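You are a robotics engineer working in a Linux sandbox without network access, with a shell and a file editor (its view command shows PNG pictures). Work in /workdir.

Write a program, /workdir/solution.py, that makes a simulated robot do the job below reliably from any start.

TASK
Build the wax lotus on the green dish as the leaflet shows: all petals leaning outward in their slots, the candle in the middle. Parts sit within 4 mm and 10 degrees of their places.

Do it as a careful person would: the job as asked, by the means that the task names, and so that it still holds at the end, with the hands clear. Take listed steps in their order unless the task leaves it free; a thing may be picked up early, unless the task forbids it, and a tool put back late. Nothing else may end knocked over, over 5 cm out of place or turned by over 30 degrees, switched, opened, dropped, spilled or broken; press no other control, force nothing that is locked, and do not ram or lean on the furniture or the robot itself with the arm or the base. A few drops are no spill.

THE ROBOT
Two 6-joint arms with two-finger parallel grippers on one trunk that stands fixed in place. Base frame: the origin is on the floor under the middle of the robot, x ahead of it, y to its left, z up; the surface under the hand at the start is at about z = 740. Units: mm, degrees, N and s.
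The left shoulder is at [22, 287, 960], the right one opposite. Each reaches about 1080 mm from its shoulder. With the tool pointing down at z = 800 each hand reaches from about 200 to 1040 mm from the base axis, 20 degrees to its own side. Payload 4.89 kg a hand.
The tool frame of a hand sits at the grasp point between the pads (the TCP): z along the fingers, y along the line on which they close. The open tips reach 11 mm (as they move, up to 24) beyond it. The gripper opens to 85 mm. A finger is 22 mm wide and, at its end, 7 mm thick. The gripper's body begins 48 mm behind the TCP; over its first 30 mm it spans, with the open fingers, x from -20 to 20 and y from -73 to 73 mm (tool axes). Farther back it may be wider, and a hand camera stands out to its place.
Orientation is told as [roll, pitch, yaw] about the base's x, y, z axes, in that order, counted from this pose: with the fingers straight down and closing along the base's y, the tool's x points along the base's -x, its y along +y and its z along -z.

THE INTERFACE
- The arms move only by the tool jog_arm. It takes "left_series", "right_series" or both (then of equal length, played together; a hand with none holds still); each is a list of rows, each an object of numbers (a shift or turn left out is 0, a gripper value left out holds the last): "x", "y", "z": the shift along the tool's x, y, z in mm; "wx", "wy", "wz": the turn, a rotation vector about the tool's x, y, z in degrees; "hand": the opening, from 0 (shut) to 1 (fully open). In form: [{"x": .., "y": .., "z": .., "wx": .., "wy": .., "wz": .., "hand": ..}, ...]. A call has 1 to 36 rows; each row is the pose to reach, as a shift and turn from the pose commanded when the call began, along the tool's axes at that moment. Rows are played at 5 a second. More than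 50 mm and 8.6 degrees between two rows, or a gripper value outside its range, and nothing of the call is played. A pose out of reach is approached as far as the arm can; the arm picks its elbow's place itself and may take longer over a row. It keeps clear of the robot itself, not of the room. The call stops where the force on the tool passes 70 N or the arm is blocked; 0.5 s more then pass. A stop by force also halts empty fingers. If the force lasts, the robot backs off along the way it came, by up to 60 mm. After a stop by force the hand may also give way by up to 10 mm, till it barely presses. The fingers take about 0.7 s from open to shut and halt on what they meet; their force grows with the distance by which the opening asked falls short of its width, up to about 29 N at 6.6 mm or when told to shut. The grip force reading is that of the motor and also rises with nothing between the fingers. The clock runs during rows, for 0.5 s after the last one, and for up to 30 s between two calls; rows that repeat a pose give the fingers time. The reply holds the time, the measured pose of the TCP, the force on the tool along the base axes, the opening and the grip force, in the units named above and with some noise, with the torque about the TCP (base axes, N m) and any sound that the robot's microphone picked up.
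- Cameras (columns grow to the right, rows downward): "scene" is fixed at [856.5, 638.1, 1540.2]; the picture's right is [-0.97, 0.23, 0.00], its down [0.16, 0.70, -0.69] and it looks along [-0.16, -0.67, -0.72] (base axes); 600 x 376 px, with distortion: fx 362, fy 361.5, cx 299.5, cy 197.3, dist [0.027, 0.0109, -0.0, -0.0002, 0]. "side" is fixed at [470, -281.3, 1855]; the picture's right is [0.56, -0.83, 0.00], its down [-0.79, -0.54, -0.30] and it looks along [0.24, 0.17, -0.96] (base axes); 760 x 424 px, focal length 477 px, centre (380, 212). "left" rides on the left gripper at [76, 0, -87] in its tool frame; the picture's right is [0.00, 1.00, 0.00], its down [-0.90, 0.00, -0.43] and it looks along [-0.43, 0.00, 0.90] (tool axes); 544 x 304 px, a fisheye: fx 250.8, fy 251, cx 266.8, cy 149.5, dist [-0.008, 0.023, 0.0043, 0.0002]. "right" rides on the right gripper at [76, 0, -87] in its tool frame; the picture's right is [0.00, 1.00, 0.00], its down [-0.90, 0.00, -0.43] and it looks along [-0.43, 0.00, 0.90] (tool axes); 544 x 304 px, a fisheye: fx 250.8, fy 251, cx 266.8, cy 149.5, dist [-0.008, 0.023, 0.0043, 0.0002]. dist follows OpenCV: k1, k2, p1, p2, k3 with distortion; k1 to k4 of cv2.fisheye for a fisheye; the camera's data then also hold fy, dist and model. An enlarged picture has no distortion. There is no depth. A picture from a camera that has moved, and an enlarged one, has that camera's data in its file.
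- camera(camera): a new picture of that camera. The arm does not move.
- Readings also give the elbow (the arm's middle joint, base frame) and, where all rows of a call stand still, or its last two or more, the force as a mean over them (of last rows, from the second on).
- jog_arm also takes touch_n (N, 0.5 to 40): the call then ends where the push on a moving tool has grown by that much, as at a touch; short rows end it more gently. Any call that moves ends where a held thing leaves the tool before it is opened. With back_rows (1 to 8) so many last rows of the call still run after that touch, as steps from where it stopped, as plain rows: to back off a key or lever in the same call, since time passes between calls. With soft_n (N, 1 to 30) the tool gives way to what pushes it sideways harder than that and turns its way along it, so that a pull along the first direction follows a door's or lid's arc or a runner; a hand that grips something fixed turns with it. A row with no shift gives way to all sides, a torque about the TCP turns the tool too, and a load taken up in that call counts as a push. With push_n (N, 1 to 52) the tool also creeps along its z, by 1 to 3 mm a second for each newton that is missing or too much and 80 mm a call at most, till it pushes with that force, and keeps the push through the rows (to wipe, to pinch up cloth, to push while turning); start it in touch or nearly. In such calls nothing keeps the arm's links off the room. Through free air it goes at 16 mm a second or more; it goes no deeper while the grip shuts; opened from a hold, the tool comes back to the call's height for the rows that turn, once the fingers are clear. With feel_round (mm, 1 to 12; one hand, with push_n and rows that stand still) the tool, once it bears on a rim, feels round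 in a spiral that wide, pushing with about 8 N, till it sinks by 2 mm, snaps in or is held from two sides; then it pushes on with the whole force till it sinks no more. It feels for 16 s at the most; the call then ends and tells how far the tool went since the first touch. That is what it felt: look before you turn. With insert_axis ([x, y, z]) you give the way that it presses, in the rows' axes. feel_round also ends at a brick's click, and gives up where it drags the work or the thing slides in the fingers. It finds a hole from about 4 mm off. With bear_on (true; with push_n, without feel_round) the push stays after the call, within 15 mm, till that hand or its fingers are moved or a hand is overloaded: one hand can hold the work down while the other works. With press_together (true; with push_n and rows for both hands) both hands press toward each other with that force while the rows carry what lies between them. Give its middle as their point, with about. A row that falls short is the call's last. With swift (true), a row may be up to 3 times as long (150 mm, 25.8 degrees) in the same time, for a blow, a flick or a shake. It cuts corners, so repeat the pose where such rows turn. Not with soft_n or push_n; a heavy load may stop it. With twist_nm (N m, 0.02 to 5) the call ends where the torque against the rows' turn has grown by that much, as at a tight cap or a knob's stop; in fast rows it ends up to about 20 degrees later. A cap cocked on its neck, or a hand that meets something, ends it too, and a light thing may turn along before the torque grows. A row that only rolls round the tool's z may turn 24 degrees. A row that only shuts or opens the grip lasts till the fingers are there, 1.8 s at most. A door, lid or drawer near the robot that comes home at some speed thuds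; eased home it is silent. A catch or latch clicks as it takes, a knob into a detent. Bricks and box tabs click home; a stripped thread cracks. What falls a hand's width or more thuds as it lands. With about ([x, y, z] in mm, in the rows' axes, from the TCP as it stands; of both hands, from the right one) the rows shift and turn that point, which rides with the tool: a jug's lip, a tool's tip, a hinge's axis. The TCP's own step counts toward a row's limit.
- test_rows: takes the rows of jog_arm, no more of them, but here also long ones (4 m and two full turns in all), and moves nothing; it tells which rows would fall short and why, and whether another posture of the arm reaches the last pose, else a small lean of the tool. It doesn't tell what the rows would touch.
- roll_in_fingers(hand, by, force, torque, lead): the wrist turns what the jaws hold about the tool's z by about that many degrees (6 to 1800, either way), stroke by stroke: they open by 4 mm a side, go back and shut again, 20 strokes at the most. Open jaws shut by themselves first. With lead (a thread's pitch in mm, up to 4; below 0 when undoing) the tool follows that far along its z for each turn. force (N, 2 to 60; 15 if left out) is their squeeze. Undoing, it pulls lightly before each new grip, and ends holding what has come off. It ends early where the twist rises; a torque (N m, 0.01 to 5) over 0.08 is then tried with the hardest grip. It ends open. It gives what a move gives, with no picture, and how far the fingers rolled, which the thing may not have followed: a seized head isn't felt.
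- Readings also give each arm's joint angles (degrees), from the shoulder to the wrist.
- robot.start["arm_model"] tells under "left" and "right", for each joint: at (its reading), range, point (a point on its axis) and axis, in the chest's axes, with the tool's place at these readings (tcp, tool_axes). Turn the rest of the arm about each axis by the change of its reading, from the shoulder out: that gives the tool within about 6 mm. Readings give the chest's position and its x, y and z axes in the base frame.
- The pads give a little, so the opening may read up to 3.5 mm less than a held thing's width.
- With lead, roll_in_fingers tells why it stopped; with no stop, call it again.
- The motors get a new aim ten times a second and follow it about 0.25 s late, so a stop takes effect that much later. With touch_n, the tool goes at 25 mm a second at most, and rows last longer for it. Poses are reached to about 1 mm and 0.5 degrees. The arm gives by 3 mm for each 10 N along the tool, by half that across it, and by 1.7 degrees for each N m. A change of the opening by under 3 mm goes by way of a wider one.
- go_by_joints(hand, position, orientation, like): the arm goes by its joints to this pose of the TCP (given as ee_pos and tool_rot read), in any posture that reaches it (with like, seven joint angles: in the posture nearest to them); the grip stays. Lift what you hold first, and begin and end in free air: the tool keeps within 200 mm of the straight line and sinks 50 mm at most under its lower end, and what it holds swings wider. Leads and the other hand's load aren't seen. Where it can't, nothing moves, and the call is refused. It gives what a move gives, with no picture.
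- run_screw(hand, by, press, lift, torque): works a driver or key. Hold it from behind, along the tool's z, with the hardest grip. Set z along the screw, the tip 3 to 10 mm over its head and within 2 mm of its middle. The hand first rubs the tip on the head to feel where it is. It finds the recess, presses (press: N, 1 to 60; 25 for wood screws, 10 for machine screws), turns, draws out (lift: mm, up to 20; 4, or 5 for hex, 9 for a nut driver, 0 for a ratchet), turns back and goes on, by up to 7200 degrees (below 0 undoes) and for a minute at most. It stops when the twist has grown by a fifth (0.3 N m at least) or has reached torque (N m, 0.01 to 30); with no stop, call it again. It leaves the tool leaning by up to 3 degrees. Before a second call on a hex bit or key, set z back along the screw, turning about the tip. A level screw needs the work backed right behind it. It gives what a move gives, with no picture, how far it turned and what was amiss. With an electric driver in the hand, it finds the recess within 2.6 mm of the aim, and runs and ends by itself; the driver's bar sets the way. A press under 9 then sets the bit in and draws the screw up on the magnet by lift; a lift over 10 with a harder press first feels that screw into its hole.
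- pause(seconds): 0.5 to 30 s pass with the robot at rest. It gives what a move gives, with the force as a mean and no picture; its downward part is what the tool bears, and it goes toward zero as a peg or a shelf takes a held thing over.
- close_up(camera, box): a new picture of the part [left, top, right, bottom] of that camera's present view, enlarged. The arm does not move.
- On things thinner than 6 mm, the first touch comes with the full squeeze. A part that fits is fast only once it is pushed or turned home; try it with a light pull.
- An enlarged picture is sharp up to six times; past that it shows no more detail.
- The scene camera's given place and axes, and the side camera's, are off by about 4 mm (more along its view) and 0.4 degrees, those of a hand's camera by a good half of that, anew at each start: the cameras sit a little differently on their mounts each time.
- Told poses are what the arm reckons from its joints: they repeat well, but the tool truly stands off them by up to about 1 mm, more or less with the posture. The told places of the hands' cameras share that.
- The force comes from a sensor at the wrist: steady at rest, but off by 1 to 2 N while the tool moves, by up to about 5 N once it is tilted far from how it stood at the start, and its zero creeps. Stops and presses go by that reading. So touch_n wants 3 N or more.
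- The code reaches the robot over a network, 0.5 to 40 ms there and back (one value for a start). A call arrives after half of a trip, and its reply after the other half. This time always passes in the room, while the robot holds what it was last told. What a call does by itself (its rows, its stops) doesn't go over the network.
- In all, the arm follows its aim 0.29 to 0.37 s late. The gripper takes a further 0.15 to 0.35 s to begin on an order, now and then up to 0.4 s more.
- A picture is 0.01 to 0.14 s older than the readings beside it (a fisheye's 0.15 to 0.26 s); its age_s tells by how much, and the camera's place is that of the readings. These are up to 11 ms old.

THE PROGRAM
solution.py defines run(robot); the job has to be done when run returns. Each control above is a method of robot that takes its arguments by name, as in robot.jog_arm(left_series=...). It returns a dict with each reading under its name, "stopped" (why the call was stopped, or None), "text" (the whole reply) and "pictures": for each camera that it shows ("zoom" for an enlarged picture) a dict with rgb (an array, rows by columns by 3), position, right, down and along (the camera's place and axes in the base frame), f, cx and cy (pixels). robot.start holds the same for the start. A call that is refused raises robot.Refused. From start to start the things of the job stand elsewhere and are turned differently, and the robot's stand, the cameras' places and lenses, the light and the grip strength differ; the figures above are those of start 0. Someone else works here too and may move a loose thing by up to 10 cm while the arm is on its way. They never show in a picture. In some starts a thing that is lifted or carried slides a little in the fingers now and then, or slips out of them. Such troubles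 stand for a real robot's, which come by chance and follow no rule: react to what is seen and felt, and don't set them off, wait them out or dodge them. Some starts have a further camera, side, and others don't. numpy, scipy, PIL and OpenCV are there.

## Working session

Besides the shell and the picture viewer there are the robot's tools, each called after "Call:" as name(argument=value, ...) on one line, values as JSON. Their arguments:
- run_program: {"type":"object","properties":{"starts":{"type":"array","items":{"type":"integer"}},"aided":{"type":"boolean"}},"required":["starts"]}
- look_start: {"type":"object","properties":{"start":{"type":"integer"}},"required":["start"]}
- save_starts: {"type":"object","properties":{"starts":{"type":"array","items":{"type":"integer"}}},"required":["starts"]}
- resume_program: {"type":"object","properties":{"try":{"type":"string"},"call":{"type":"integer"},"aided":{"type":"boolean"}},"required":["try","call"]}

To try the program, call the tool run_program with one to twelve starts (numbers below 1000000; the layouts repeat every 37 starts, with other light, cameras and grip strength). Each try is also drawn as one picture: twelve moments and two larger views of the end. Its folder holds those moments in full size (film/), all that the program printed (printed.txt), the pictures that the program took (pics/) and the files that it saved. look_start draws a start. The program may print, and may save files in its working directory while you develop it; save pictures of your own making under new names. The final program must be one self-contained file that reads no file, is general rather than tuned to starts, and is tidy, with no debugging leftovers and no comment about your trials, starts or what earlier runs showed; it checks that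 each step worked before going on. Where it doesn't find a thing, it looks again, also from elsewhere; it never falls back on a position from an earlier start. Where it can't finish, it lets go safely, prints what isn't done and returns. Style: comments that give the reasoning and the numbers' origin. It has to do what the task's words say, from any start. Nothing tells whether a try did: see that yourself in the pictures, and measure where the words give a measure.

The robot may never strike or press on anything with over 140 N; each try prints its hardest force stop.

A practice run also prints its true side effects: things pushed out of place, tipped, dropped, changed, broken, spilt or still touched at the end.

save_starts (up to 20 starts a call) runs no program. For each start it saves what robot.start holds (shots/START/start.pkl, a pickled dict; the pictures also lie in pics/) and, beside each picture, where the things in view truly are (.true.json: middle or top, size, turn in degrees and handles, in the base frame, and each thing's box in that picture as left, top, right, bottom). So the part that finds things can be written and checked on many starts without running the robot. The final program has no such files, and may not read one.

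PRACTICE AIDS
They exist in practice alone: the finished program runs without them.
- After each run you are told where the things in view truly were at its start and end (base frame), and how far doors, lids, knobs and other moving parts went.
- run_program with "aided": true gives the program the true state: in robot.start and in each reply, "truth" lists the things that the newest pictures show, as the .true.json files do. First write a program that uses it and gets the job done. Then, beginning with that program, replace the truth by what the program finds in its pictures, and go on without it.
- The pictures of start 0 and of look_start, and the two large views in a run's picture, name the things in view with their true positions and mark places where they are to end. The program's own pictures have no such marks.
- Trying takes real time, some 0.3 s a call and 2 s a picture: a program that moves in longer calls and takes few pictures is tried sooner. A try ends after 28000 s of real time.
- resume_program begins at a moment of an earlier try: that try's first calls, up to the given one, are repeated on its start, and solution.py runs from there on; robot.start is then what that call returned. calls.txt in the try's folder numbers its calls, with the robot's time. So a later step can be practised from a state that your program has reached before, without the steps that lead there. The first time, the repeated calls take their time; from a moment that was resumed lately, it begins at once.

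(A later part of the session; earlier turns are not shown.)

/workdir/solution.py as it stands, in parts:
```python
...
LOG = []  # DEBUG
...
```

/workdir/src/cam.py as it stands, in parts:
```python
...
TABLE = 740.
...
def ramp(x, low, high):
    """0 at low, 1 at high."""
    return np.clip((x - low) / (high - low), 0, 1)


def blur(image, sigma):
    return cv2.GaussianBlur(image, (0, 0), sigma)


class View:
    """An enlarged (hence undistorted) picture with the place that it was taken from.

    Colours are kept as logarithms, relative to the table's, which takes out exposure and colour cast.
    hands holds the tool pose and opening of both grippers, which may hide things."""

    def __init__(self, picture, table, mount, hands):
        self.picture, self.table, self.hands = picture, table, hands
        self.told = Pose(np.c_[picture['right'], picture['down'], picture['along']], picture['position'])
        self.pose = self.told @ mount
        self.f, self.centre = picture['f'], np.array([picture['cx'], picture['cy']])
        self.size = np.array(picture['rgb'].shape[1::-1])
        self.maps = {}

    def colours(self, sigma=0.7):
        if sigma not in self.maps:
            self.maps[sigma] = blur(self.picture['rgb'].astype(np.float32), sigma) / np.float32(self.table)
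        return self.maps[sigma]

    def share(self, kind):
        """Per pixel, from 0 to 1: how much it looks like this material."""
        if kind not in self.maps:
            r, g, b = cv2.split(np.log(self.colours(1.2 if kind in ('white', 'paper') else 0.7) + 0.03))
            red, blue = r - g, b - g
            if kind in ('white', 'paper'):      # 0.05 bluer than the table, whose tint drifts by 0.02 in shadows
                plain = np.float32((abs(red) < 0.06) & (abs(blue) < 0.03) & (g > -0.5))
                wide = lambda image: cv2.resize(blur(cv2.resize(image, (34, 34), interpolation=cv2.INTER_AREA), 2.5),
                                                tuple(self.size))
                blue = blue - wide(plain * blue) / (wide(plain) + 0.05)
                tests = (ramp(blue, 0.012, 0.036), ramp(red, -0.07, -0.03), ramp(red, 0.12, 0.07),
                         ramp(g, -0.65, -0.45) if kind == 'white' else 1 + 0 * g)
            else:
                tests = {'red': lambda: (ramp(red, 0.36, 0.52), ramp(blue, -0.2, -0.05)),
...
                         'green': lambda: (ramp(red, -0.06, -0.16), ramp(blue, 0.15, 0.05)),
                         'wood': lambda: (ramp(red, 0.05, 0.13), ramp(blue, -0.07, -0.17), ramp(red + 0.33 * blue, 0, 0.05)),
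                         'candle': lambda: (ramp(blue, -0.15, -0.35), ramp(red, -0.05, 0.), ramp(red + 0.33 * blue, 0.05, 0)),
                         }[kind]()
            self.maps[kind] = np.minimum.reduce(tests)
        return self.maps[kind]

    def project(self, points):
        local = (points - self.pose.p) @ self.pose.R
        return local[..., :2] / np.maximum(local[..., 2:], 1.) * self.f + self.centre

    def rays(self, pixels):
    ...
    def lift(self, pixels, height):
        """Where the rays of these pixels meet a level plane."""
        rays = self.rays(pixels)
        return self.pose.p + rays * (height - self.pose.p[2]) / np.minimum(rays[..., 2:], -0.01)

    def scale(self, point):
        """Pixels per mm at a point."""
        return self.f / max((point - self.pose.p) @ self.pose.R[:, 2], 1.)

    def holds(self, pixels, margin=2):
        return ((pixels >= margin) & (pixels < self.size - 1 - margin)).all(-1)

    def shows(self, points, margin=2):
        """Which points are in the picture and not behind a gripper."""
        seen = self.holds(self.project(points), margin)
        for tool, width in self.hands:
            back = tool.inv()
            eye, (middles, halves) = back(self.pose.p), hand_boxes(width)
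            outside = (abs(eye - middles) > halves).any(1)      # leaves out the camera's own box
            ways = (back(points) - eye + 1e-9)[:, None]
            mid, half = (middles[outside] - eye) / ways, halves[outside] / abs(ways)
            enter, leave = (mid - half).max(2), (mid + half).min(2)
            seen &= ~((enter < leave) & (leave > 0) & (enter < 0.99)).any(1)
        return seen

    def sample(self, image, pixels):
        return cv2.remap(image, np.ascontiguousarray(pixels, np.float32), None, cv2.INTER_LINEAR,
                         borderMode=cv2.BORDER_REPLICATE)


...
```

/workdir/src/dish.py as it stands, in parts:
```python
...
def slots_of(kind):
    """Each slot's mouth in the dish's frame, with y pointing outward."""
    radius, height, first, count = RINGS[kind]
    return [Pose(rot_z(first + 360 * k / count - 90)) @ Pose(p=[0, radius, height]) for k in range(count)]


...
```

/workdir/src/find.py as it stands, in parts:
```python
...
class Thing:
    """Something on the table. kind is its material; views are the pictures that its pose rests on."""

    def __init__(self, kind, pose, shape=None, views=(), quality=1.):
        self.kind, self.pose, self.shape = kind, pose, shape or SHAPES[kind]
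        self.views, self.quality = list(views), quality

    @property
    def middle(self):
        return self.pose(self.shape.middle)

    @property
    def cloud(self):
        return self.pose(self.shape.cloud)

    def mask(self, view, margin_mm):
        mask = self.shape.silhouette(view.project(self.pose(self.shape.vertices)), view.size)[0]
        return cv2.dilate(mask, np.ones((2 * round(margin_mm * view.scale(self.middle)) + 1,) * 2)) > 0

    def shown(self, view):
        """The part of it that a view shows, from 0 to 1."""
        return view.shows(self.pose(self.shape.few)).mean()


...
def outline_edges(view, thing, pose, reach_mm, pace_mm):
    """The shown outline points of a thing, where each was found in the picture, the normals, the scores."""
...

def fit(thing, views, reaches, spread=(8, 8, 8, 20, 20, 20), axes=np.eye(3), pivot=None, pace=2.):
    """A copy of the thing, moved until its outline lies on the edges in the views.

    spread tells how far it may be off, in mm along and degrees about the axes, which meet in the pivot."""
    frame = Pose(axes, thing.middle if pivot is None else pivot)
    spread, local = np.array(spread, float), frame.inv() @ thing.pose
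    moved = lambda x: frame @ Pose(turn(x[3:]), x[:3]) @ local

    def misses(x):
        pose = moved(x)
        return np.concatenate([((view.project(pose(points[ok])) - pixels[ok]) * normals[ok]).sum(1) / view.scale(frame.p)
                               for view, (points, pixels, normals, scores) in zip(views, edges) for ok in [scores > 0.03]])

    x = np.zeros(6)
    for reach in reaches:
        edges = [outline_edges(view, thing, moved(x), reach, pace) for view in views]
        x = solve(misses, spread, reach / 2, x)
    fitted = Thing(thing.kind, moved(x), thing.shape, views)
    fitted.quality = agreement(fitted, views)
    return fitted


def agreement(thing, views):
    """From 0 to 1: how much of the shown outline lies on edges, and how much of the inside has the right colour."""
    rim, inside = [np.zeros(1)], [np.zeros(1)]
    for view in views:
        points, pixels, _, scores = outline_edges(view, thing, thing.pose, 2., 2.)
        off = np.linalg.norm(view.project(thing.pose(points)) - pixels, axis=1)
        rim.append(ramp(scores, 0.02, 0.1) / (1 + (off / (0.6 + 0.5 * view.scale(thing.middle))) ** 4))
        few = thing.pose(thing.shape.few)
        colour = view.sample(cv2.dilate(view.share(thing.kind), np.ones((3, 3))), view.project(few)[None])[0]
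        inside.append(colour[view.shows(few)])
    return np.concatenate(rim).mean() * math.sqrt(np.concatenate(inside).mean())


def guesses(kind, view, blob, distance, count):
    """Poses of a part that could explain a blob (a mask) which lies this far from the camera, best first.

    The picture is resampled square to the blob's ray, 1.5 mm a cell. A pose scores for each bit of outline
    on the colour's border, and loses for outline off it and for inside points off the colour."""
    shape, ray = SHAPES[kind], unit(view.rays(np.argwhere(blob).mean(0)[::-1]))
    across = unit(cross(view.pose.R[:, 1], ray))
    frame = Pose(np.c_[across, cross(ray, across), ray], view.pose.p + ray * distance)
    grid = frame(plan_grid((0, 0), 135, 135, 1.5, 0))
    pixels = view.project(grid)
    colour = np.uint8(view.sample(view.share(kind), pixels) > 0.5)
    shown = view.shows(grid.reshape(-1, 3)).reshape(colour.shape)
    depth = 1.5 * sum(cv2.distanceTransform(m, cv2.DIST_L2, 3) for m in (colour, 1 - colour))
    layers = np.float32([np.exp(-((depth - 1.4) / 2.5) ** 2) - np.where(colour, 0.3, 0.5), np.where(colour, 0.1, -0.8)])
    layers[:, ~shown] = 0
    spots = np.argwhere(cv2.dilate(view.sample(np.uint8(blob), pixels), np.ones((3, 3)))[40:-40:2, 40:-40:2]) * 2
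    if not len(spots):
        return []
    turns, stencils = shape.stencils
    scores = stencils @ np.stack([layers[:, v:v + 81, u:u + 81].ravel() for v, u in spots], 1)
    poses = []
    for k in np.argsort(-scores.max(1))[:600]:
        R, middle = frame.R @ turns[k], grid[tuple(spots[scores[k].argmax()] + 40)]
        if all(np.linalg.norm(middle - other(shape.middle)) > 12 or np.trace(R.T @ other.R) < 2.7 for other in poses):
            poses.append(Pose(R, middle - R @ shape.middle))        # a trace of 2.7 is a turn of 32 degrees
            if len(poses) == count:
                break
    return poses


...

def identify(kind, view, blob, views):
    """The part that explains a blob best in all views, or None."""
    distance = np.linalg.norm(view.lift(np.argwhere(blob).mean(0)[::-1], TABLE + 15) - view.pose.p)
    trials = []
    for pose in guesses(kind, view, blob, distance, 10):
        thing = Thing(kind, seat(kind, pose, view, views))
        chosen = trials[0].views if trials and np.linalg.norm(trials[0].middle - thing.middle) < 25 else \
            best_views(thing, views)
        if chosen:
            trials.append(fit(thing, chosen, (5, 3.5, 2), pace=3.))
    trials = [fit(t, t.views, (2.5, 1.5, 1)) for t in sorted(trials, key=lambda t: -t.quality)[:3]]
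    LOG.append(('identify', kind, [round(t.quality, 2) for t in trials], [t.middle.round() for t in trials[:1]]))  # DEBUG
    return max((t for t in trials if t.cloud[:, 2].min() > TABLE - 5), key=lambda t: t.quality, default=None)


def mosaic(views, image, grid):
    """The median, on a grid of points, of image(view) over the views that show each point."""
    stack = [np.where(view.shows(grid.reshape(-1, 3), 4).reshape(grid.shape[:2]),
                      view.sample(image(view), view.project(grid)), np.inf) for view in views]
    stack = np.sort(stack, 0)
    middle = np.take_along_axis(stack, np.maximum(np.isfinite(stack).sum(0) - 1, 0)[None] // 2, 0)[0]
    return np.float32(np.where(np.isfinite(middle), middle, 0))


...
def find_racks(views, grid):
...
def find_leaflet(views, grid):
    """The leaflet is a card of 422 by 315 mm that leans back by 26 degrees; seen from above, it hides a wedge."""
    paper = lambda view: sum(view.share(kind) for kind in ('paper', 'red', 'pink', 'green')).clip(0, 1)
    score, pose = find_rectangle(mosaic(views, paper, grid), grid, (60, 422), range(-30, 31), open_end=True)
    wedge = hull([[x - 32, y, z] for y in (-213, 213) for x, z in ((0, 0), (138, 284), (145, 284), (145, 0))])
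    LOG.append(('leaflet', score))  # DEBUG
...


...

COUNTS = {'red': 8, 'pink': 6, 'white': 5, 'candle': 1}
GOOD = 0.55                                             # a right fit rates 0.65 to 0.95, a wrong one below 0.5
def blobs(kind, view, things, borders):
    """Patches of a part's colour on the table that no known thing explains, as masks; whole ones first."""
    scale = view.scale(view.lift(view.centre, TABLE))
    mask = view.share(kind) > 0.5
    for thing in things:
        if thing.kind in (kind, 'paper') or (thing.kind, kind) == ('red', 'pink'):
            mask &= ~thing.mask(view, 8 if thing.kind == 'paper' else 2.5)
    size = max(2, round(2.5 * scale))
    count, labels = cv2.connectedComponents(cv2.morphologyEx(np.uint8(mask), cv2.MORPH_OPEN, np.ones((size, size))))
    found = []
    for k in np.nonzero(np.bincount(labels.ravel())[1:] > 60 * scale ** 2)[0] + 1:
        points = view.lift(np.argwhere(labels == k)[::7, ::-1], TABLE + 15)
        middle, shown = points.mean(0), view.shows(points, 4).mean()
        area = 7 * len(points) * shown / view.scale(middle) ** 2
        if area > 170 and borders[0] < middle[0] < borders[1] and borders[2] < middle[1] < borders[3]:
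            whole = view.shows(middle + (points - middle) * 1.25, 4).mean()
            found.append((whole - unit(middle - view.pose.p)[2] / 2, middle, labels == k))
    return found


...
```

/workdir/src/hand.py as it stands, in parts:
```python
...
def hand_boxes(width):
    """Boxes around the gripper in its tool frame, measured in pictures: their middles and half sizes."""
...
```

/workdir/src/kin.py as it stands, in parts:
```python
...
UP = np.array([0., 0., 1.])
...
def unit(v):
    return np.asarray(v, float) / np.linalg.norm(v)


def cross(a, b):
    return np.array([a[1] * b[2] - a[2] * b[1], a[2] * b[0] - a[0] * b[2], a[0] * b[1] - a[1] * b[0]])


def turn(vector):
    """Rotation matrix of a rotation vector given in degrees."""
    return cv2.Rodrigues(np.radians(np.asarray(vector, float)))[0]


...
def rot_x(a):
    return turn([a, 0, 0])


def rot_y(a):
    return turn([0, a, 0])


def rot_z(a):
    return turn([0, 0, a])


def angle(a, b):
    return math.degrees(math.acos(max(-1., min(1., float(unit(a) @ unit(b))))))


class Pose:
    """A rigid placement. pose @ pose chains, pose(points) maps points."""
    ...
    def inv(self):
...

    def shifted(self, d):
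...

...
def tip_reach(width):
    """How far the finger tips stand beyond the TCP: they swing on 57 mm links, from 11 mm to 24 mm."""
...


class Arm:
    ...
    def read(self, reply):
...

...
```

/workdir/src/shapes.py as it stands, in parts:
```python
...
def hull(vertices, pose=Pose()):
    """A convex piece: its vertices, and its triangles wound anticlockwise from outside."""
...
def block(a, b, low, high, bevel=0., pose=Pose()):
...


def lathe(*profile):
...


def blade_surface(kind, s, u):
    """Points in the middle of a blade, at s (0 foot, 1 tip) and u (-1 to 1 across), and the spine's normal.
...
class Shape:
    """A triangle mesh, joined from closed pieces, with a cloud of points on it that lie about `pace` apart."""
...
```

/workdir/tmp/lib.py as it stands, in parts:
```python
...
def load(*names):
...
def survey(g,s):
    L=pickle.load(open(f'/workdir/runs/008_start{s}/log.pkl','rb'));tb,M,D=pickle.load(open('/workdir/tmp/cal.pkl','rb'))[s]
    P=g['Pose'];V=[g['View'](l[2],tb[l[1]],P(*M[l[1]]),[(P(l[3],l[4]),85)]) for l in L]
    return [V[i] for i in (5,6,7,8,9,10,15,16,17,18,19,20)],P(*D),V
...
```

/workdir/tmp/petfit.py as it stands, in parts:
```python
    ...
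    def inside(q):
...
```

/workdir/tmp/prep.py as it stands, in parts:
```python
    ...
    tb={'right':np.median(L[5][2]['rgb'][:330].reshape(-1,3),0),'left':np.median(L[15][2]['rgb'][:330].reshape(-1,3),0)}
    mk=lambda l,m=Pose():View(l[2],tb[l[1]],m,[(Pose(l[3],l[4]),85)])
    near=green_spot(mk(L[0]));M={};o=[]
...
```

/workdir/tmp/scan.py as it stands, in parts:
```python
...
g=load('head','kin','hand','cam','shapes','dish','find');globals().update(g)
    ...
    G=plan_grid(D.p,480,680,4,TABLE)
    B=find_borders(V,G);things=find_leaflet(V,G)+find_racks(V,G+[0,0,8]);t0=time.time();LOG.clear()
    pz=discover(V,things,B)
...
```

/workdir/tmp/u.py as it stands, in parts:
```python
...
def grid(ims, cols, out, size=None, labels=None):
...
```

```bash
cd /workdir && python - <<'EOF'
s=open('src/cam.py').read()
i=s.index("    def share(self, kind):");j=s.index("    def project(")
s=s[:i]+'''    def share(self, kind):
        """Per pixel, from 0 to 1: how much it looks like this material (red and blue are logs of R/G and B/G)."""
        if kind not in self.maps:
            r, bright, b = cv2.split(np.log(self.colours(1.2 if kind == 'white' else 0.7) + 0.03))
            red, blue = r - bright, b - bright
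            tests = {'red': lambda: (ramp(red, 0.36, 0.52), ramp(blue, -0.2, -0.05)),
                     'pink': lambda: (ramp(red, 0.08, 0.2), ramp(red, 0.6, 0.48), ramp(blue, -0.1, -0.02)),
                     'green': lambda: (ramp(red, -0.06, -0.16), ramp(blue, 0.15, 0.05)),
                     'wood': lambda: (ramp(red, 0.05, 0.13), ramp(blue, -0.07, -0.17), ramp(red + blue / 3, 0, 0.05)),
                     'candle': lambda: (ramp(blue, -0.15, -0.35), ramp(red, -0.05, 0), ramp(red + blue / 3, 0.05, 0)),
                     'white': lambda: (ramp(self.pallor(red, blue, bright), 0.012, 0.036), ramp(red, -0.07, -0.03),
                                       ramp(red, 0.12, 0.07), ramp(bright, -0.65, -0.45))}
            self.maps[kind] = np.minimum.reduce(tests[kind]())
        return self.maps[kind]

    def pallor(self, red, blue, bright):
        """White wax and paper are 0.045 bluer than the table next to them, whose own tint drifts as much."""
        small = [cv2.resize(image, (68, 68), interpolation=cv2.INTER_AREA) for image in (red, blue, bright)]
        grey = (abs(small[0]) < 0.06) & (abs(small[1]) < 0.07) & (small[2] > -0.5)
        sigma, plain = min(12, 4 * self.scale(self.lift(self.centre, TABLE)) + 1), grey
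        for _ in range(4):
            tint = blur(plain * small[1], sigma) / (blur(np.float32(plain), sigma) + 0.02)
            plain = grey & (abs(small[1] - tint + 0.008) < 0.018)
        return blue - cv2.resize(tint, tuple(self.size))

'''+s[j:]
s=s.replace("    hands holds the tool pose and opening of both grippers, which may hide things.","    screens are the things that may stand in the way, each as a pose and the boxes around it.")
s=s.replace("def __init__(self, picture, table, mount, hands):\n        self.picture, self.table, self.hands = picture, table, hands","def __init__(self, picture, table, mount, screens):\n        self.picture, self.table, self.screens = picture, table, screens")
s=s.replace("Colours are kept as logarithms, relative","Colours are taken relative")
i=s.index("    def shows(");j=s.index("    def sample(")
s=s[:i]+'''    def shows(self, points, margin=2):
        """Which points are in the picture and not behind a screen."""
        seen = self.holds(self.project(points), margin)
        for pose, (middles, halves) in self.screens:
            back = pose.inv()
            eye = back(self.pose.p)
            ways = np.float32(1 / (back(points[seen]) - eye + 1e-6)).T
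            outside = (abs(eye - middles) > halves).any(1)      # leaves out the camera's own box
            mid, half = np.float32(middles - eye)[outside, :, None] * ways, np.float32(halves)[outside, :, None] * abs(ways)
            enter, leave = (mid - half).max(1), (mid + half).min(1)
            seen[seen] = ~((enter < leave) & (leave > 0) & (enter < 0.99)).any(0)
        return seen

'''+s[j:]
open('src/cam.py','w').write(s)
s=open('src/find.py').read()
s=s.replace("shown = view.shows(grid.reshape(-1, 3)).reshape(colour.shape)","shown = view.shows(grid)")
s=s.replace("view.shows(grid.reshape(-1, 3), 4).reshape(grid.shape[:2]),\n                      view","view.shows(grid, 4), view")
s=s.replace("""    poses = []
    for k in np.argsort(-scores.max(1))[:600]:
""","""    ups = np.array(turns).transpose(0, 2, 1) @ frame.R[2]
    resting = np.nonzero(ups @ RESTING[kind] > 0.95)[0]             # the usual lie always gets its turn
    poses = []
    for k in [*resting[np.argsort(-scores.max(1)[resting])[:6]], *np.argsort(-scores.max(1))[:600]]:
""")
s=s.replace("def guesses(","""# The way up, in a part's own frame, when it is left to itself: a petal lies on its tab's end and its tip.
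RESTING = {'red': rot_x(42.4) @ UP, 'pink': rot_x(62) @ UP, 'white': rot_x(79.5) @ UP, 'candle': UP}


def guesses(""")
s=s.replace("guesses(kind, view, blob, distance, 10)","guesses(kind, view, blob, distance, 12)")
s=s.replace("('paper', 'red', 'pink', 'green')","('white', 'red', 'pink', 'green')")
s=s.replace("""    wedge = hull([[x - 32, y, z]""","""    if score < 0.25:
        return None
    wedge = hull([[x - 32, y, z]""")
s=s.replace("return [Thing('paper', pose, Shape(8., wedge))] if score > 0.25 else []","return Thing('paper', pose, Shape(8., wedge))\n\n\ndef leaflet_screen(leaflet):\n    return leaflet.pose @ Pose(rot_y(26), [-30, 0, 0]), (np.array([[0, 0, 160.]]), np.array([[3, 216, 163.]]))")
s=s.replace("""        if thing.kind in (kind, 'paper') or (thing.kind, kind) == ('red', 'pink'):
            mask &= ~thing.mask(view, 8 if thing.kind == 'paper' else 2.5)""","""        if thing.kind in (kind, 'paper') or (thing.kind, kind) == ('red', 'pink'):
            mask &= ~thing.mask(view, 6 if thing.kind == 'paper' else 2.5)""")
open('src/find.py','w').write(s)
s=open('tmp/lib.py').read()
s=s.replace("[(P(l[3],l[4]),85)]","[(P(l[3],l[4]),g['hand_boxes'](85))]")
open('tmp/lib.py','w').write(s)
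s=open('tmp/prep.py').read()
s=s.replace("[(Pose(l[3],l[4]),85)]","[(Pose(l[3],l[4]),hand_boxes(85))]")
open('tmp/prep.py','w').write(s)
s=open('tmp/scan.py').read()
s=s.replace("things=find_leaflet(V,G)+find_racks(V,G+[0,0,8]);t0=time.time();LOG.clear()","t0=time.time();F=find_leaflet(V,G);sc=LOG[-1][1]\n    for v in V: v.screens.append(leaflet_screen(F))\n    things=[F]+find_racks(V,G+[0,0,8]);print(round(sc,2),round(time.time()-t0),end=' ');t0=time.time();LOG.clear()")
open('tmp/scan.py','w').write(s)
EOF
python tmp/scan.py 0 1 3 6 7 9 11 14 16 17 19
```

```text
0.71 4 0 {'red': 8, 'pink': 6, 'white': 5, 'candle': 1} tries 22 t 15 puzzles [('white', [364.0, -116.0]), ('white', [378.0, 486.0])]
0.7 4 1 {'red': 8, 'pink': 6, 'white': 5, 'candle': 1} tries 20 t 13 puzzles []
0.72 3 3 {'red': 8, 'pink': 6, 'white': 5, 'candle': 1} tries 22 t 11 puzzles [('white', [366.0, -83.0]), ('white', [365.0, 63.0])]
    pink [ 467. -134.  745.] q 0.87 3 up [ 0.04 -0.89  0.46] low 1.6 (array([ 2.3, -0.5,  3. ]), 1)
0.76 4 6 {'red': 8, 'pink': 6, 'white': 5, 'candle': 1} tries 23 t 14 puzzles [('white', [364.0, 74.0]), ('white', [364.0, -92.0])]
    white [ 883. -109.  755.] q 0.69 3 up [-0.17  0.91 -0.38] low 5.0 
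    white [909.  73. 746.] q 0.59 3 up [-0.14 -0.97  0.21] low 0.7 (array([0.4, 1.9, 2.9]), -2)
0.65 3 7 {'red': 8, 'pink': 6, 'white': 5, 'candle': 1} tries 22 t 15 puzzles [('white', [362.0, 79.0]), ('white', [365.0, -86.0])]
0.71 4 9 {'red': 8, 'pink': 6, 'white': 5, 'candle': 1} tries 20 t 14 puzzles []
    white [ 858. -249.  745.] q 0.71 3 up [-0.62 -0.77  0.11] low -2.9 (array([ 1.6, -1.9,  0.3]), -22)
0.71 3 11 {'red': 8, 'pink': 6, 'white': 5, 'candle': 1} tries 23 t 12 puzzles [('white', [364.0, 76.0]), ('white', [1053.0, -591.0]), ('white', [366.0, 98.0])]
    candle [ 804. -109.  831.] q 0.69 3 up [-0.03  0.   -1.  ] low 2.7 
0.69 3 14 {'red': 8, 'pink': 6, 'white': 5, 'candle': 1} tries 21 t 10 puzzles [('white', [273.0, 584.0])]
    candle [809. -45. 827.] q 0.7 3 up [-0.03  0.   -1.  ] low -1.6 
0.65 2 16 {'red': 8, 'pink': 6, 'white': 5, 'candle': 1} tries 20 t 10 puzzles []
    white [ 645. -467.  742.] q 0.66 3 up [ 0.04 -0.98  0.19] low -1.3 
0.61 2 17 {'red': 8, 'pink': 6, 'white': 5, 'candle': 1} tries 21 t 9 puzzles [('white', [364.0, -95.0])]
    white [891.  -8. 742.] q 0.62 3 up [ 0.04 -0.99  0.14] low -1.9 
0.65 3 19 {'red': 8, 'pink': 6, 'white': 5, 'candle': 1} tries 22 t 10 puzzles [('white', [364.0, -88.0]), ('white', [366.0, 64.0])]
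```

```bash
cd /workdir
python - <<'EOF'
s=open('src/find.py').read()
s=s.replace("""    return max((t for t in trials if t.cloud[:, 2].min() > TABLE - 5), key=lambda t: t.quality, default=None)""","""    return max((t for t in trials if t.lowest > TABLE - 5), key=likelihood, default=None)""")
s=s.replace("for t in sorted(trials, key=lambda t: -t.quality)[:3]]","for t in sorted(trials, key=likelihood)[-3:]]").replace("for t in trials[:1]]))","for t in trials[-1:]]))")
s=s.replace("def identify(",'''def likelihood(thing):
    """A fit's quality, with a bonus for the usual lie and a charge for sinking into the table."""
    usual = thing.pose.R[2] @ RESTING[thing.kind] > 0.97
    return thing.quality + 0.07 * usual - 0.03 * max(0, TABLE - 1.5 - thing.lowest)


def identify(''')
s=s.replace('''    def mask(self, view''','''    @property
    def lowest(self):
        return self.pose(self.shape.vertices)[:, 2].min()

    def mask(self, view''')
s=s.replace("borders[0] < middle[0] < borders[1] and borders[2] < middle[1] < borders[3]","inside(borders, middle) > 28")
s=s.replace("COUNTS = {",'''def inside(borders, points):
    """How far points lie inside the table's borders."""
    x, y = points[..., 0], points[..., 1]
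    return np.minimum.reduce([x - borders[0], borders[1] - x, y - borders[2], borders[3] - y])


COUNTS = {''')
s=s.replace("    rim, inside = [np.zeros(1)], [np.zeros(1)]","    rim, face = [np.zeros(1)], [np.zeros(1)]").replace("inside.append(colour","face.append(colour").replace("np.concatenate(inside).mean()","np.concatenate(face).mean()")
s=s.replace("edges = [outline_edges(view, thing, moved(x), reach, pace) for view in views]","edges = [outline_edges(view, thing, moved(x), reach, pace / view.scale(frame.p) ** 0.7) for view in views]").replace("pivot=None, pace=2.)","pivot=None, pace=3.)").replace("(5, 3.5, 2), pace=3.)","(5, 3.5, 2), pace=4.)")
open('src/find.py','w').write(s)
EOF
cat > src/hand.py <<'EOF'


@functools.lru_cache(maxsize=None)
def hand_boxes(opening, shut=None):
    """Boxes around the gripper in its tool frame, measured in pictures: their middles and half sizes.

    With shut, they hold all that the fingers sweep between the two widths. The first eight are the fingers."""
    shut = opening if shut is None else shut
    h, g, t, u = opening / 2, shut / 2, tip_reach(shut), tip_reach(opening)
    fingers = [(11, g, h + 7, u - 38, t),                       # pad
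               (8, g + 6, h + 13.5, u - 38, t - 4),             # the bar behind it
               (13.5, g + 1, h + 17, u - 50, t - 31),
               (13.5, g + 4, h + 30, u - 56, t - 40),           # knuckle
               (19.5, max(0, g - 12), h + 36 - h / 9, u - 62, t - 46),       # links
               (19.5, 0, 58 + h / 3, -95, t - 60)]
    boxes = [(-x, x, *sorted((side * y0, side * y1)), z0, z1) for x, y0, y1, z0, z1 in fingers for side in (1, -1)]
    boxes += [(-32, 32, -44, 44, -100, -62), (-42, 42, -42, 42, -190, -95),     # body and flange
              (40, 102, -24, 24, -128, -78), (-85, -35, -25, 25, -130, -80)]    # camera, and the box opposite
    boxes = np.array(boxes, float).reshape(-1, 3, 2)
    return boxes.mean(2), np.ptp(boxes, axis=2) / 2


def box_gap(points, middles, halves):
    """The least distance from points to boxes; below zero for a point inside one."""
    if not len(points):
        return 99.
    d = abs(points.T - middles[:, :, None]) - halves[:, :, None]
    return float((np.linalg.norm(np.maximum(d, 0), axis=1) + np.minimum(d.max(1), 0)).min())


@functools.lru_cache(maxsize=None)
def hand_balls(opening):
    """Balls (x, y, z, radius) around all of the gripper but its fingers."""
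    h, t = opening / 2, tip_reach(opening)
    links = [(0, side * y, z, r) for side in (1, -1)
             for y, z, r in ((h + 8, t - 62, 22), (h + 23 - h / 9, t - 60, 22), (38 + h / 3, -72, 27))]
    return np.array(links + [(0, 0, -95, 48), (0, 0, -135, 48), (0, 0, -185, 48), (80, 0, -102, 33), (-60, 0, -105, 36)])


def arm_balls(arm, pose, opening):
    """Balls around the arm and the gripper's body, or None where the arm cannot stand so."""
    joints = arm.joints(pose)
    if joints is None:
        return None
    elbow, end, wrist, centre = joints
    hand = hand_balls(round(opening))
    # The wrist's housings are 80 mm thick and stand out by 58 mm; the elbow's is 120 mm thick.
    links = [(*(elbow + (end - elbow) * t), 72 if t == 0 else 48) for t in (0, .2, .4, .6, .8)]
    links += [(*end, 60), (*(end + wrist) / 2, 48), (*wrist, 60), (*(wrist + centre) / 2, 48), (*centre, 60)]
    return np.r_[np.c_[pose(hand[:, :3]), hand[:, 3]], links]


def ball_gap(a, b):
    return (np.linalg.norm(a[:, None, :3] - b[:, :3], axis=2) - a[:, 3:] - b[:, 3]).min()
EOF
cat > src/plan.py <<'EOF'


# ---------------------------------------------------------------- grasps, and the room that they need
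FLIP = Pose(rot_z(180))                                 # the same grasp with the camera on the other side
CORNERS = np.array([[x, y, z] for x in (-1, 1) for y in (-1, 1) for z in (-1, 1)])
SINK = {'red': 11.4, 'pink': 11.4, 'white': 11.4, 'candle': 15.}    # how deep a part goes into its slot


class Grasp:
    """The tool's pose in a part's frame, the part's width there, and a cost that grows with its risk."""

    def __init__(self, name, pose, width, play, cost):
        self.name, self.pose, self.width, self.cost = name, pose, width, cost
        self.opening = round(width + 2 * play)

    def both_ways(self):
        return self, Grasp(self.name, self.pose @ FLIP, self.width, (self.opening - self.width) / 2, self.cost)


def fan(name, contact, closing, first, angles, width, play, cost, depths, offsets):
    """Grasps on one spot. The tool comes along `first`, turned about the closing line by each angle;
    the spot lies `depth` behind the finger tips and `offset` off the pads' middle."""
    closing = unit(closing)
    for a in angles:
        z = turn(closing * a) @ unit(first)
        R = np.c_[cross(closing, z), closing, z]
        for depth in depths:
            for offset in offsets:
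                hold = min(depth, 11 - abs(offset))     # the spot's distance from the pad's border
                pose = Pose(R, contact - R @ [offset, 0, tip_reach(width) - depth])
                yield Grasp(name, pose, width, play, cost + max(0, 7 - hold) ** 2 / 12 + abs(offset) / 40)


@functools.lru_cache(maxsize=None)
def grasps_of(kind):
    X, Y, around = np.eye(3)[0], np.eye(3)[1], range(-180, 180, 10)
    if kind == 'candle':
        return [grasp for bearing in range(0, 360, 15) for grasp in
                fan('top', UP * (CANDLE_HEIGHT - 12), rot_z(bearing) @ X, -UP, range(0, 91, 15), 20.5, 6, 0, (8,), (0,))]
    width = 2 * BLADES[kind][0]
    rim = blade_surface(kind, 0.5, 1.)[0] * [0, 1, 1]
    collar = np.array([0, 0, 16.5])
    found = [*fan('edges', rim, X, -UP, around, width, 4.5, 0, (3.5, 5.5, 8), (-6, 0, 6)),
             *fan('flat', collar - 2 * UP, Y, UP, range(-120, 121, 15), 6.8, 4.5, 1, (4, 7), (-6, 0, 6))]
    for slant in (0, -20, 20):                          # the pads turn the collar square as they close
        for grasp in fan('collar', collar, X, -UP, around, 15., 3.5, 0.3 + abs(slant) / 20, (2.5, 4.5, 7), (-7.5, -4, 0, 4, 7.5)):
            spot = Pose(p=collar)
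            grasp.pose = spot @ Pose(turn(slant * grasp.pose.R[:, 0])) @ spot.inv() @ grasp.pose
            found.append(grasp)
    # Across a cupped blade the pads stand some 5 mm apart.
    spine, normal = blade_surface(kind, 1 - 7 / BLADES[kind][1], 0.)
    found += fan('tip', spine + normal, normal, cross(X, normal), (-30, -15, 0, 15, 30), 5., 8, 0.5, (7,), (0,))
    for side in (1, -1):
        (edge, inner), normal = blade_surface(kind, 0.5, np.array([side, side * (1 - 20 / width)]))
        closing = cross(inner - edge, cross(X, normal[0]))
        found += fan('side', (edge + inner) / 2, closing, inner - edge, range(-45, 46, 15), 3.5, 6, 1.5, (5,), (0,))
    cloud = SHAPES[kind].cloud
    pinch = ('tip', 'side')
    slack = lambda grasp: grasp.opening - 3 if grasp.name in pinch else grasp.width + 1 + 3 * (abs(grasp.pose.R[0, 1]) < 0.99) * (grasp.name == 'collar')
    return [grasp for grasp in found if box_gap(grasp.pose.inv()(cloud), *hand_boxes(slack(grasp))) > -0.1]


class Obstacles:
    """The table, the walls and the given things, for measuring the room around a hand or an arm."""

    def __init__(self, things, borders):
        self.points, self.borders = np.concatenate([thing.cloud for thing in things] + [np.zeros((1, 3))]), borders
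        self.tree = cKDTree(self.points, balanced_tree=False)

    def finger_gap(self, pose, opening, shut=None):
        middles, halves = (boxes[:8] for boxes in hand_boxes(opening, shut))
        lowest = (middles @ pose.R[2] - halves @ abs(pose.R[2])).min() + pose.p[2]
        gap = min(10., 2 * (lowest - TABLE))            # the table's height is known best, so its gap counts double
        if gap > 0:
            span = (abs(middles) + halves).max(0) + 10
            near = self.points[self.tree.query_ball_point(pose([0, 0, -8]), math.hypot(span[1], 32), return_sorted=False)]
            near = (near - pose.p) @ pose.R
            gap = min(gap, box_gap(near[(abs(near) < span).all(1)], middles, halves))
        return gap

    def body_gap(self, balls):
        x, y, z, r = balls.T
        # The neighbour's table on the left holds only low things, so the arm may reach over it a little.
        walls = np.minimum.reduce([self.borders[1] - x - 10, y - self.borders[2] - 10, self.borders[3] + 130 - y, z - TABLE])
        return (np.minimum(walls, self.tree.query(balls[:, :3], distance_upper_bound=120)[0]) - r).min()

    def part_gap(self, points):
        return min(self.tree.query(points, distance_upper_bound=40)[0].min(), 40)


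def tightness(gap, enough):
    """A cost for a narrow gap: none from `enough` on, 3 at a touch."""
    return 3 * max(0., 1 - gap / enough) ** 2


def tilt_of(pose):
    return angle(pose.R[:, 2], -UP)


def dish_shape():
    posts = [block(*SLOT_OUT, -12, 0, pose=slot) for kind in RINGS for slot in slots_of(kind)]
    tiers = [lathe((r, 0), (r, z)) for r, z in ((DISH_RADIUS, 11.5), (47, 21), (32, 29), (SOCKET_OUT, SOCKET_TOP))]
    return Shape(2.5, *tiers, *posts)


def seated(kind, mouth):
    """A part's pose in its slot. The slot's play lets a petal lean outward by 5 degrees."""
    return mouth @ Pose(rot_x(0 if kind == 'candle' else -5), [0, -0.5 * (kind != 'candle'), -SINK[kind]])
EOF
cat > tmp/t.py <<'EOF'
from lib import *
import time,collections
g=load('head','kin','hand','cam','shapes','dish','find','plan');globals().update(g)
D=Pose(p=[700,0,740]);dish=Thing('green',D,dish_shape());print(len(dish.cloud),{k:len(s.cloud) for k,s in SHAPES.items()})
placed=[dish]
for kind in RINGS:
    t0=time.time();G=grasps_of(kind);print(kind,collections.Counter(x.name for x in G),time.time()-t0)
    S=[D@s for s in slots_of(kind)];ring=[Thing(kind,seated(kind,s)) for s in S]
    O=Obstacles(placed+ring[1:],[0,2000,-900,900]);best={};t0=time.time()
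    for x in G:
        T=S[0]@Pose(p=[0,0,-11.4])@x.pose
        if tilt_of(T)>60: continue
        gap=min(O.finger_gap(T.shifted([0,0,h]),round(x.width+5),x.width) for h in (0,8,16))
        th=round(math.degrees(math.atan2(x.pose.R[1,2],-x.pose.R[2,2])))
        if gap>0: best.setdefault((x.name,th),[]).append((round(gap,1),round(x.cost,1)))
    for k in sorted(best): b=sorted(best[k],key=lambda a:a[1]+tightness(a[0],4));print('  ',k,len(b),b[:3],max(b))
    print(time.time()-t0);placed+=ring
EOF
python tmp/t.py
```

```text
14767 {'red': 1495, 'pink': 1236, 'white': 818, 'candle': 777}
red Counter({'edges': 324, 'collar': 219, 'flat': 29, 'side': 14, 'tip': 5}) 5.697355508804321
   ('edges', -60) 6 [(2.6, 1.0), (2.6, 1.2), (2.6, 1.2)] (2.6, 1.2)
   ('edges', -50) 6 [(2.5, 1.0), (2.5, 1.2), (2.5, 1.2)] (2.5, 1.2)
   ('edges', -40) 6 [(2.5, 1.0), (2.5, 1.2), (2.5, 1.2)] (2.5, 1.2)
   ('edges', -30) 7 [(2.3, 1.0), (2.3, 1.2), (2.3, 1.2)] (2.3, 1.2)
   ('edges', -20) 7 [(2.0, 1.0), (2.0, 1.2), (2.0, 1.2)] (2.0, 1.2)
   ('edges', -10) 7 [(1.7, 1.0), (1.7, 1.2), (1.7, 1.2)] (1.7, 1.2)
   ('edges', 0) 5 [(1.3, 1.0), (0.8, 0.5), (0.8, 0.5)] (1.4, 1.2)
   ('edges', 10) 5 [(0.9, 0.5), (0.9, 0.5), (1.0, 1.0)] (1.1, 1.2)
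   ('edges', 20) 5 [(0.9, 0.5), (0.9, 0.5), (0.9, 1.2)] (0.9, 1.2)
   ('edges', 30) 3 [(0.8, 0.5), (0.8, 0.5), (0.8, 1.2)] (0.8, 1.2)
   ('edges', 40) 3 [(0.8, 0.5), (0.8, 0.5), (0.8, 1.2)] (0.8, 1.2)
   ('edges', 50) 3 [(0.8, 0.5), (0.8, 0.5), (0.8, 1.2)] (0.8, 1.2)
   ('edges', 60) 3 [(0.8, 0.5), (0.8, 0.5), (0.8, 1.2)] (0.8, 1.2)
   ('side', -34) 2 [(5.1, 1.8), (5.1, 1.8)] (5.1, 1.8)
0.7789177894592285
pink Counter({'edges': 324, 'collar': 240, 'flat': 45, 'side': 14, 'tip': 5}) 4.371037483215332
   ('edges', -60) 7 [(3.8, 1.2), (2.9, 1.0), (2.0, 0.5)] (3.8, 1.2)
   ('edges', -50) 7 [(3.5, 1.2), (1.7, 0.5), (2.2, 1.0)] (3.5, 1.2)
   ('edges', -40) 7 [(3.2, 1.2), (1.5, 0.5), (1.2, 0.5)] (3.2, 1.2)
   ('edges', -30) 5 [(2.9, 1.2), (1.6, 0.5), (1.5, 0.5)] (2.9, 1.2)
   ('edges', -20) 5 [(1.7, 0.5), (2.5, 1.2), (1.5, 0.5)] (2.5, 1.2)
   ('edges', -10) 5 [(1.9, 0.5), (1.9, 0.5), (2.3, 1.2)] (2.3, 1.2)
   ('edges', 0) 3 [(2.0, 0.5), (2.0, 0.5), (2.0, 1.2)] (2.0, 1.2)
   ('edges', 10) 3 [(1.9, 0.5), (1.9, 0.5), (1.9, 1.2)] (1.9, 1.2)
   ('edges', 20) 3 [(1.4, 0.5), (1.4, 0.5), (1.4, 1.2)] (1.4, 1.2)
   ('edges', 30) 3 [(1.0, 0.5), (1.0, 0.5), (1.0, 1.2)] (1.0, 1.2)
   ('edges', 40) 3 [(0.7, 0.5), (0.7, 0.5), (0.7, 1.2)] (0.7, 1.2)
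   ('side', -13) 2 [(4.9, 1.8), (4.9, 1.8)] (4.9, 1.8)
   ('tip', -39) 5 [(10.0, 0.5), (10.0, 0.5), (10.0, 0.5)] (10.0, 0.5)
1.048145055770874
white Counter({'edges': 290, 'collar': 274, 'flat': 71, 'side': 14, 'tip': 5}) 3.283135175704956
   ('tip', -10) 5 [(10.0, 0.5), (10.0, 0.5), (10.0, 0.5)] (10.0, 0.5)
1.8076977729797363
```

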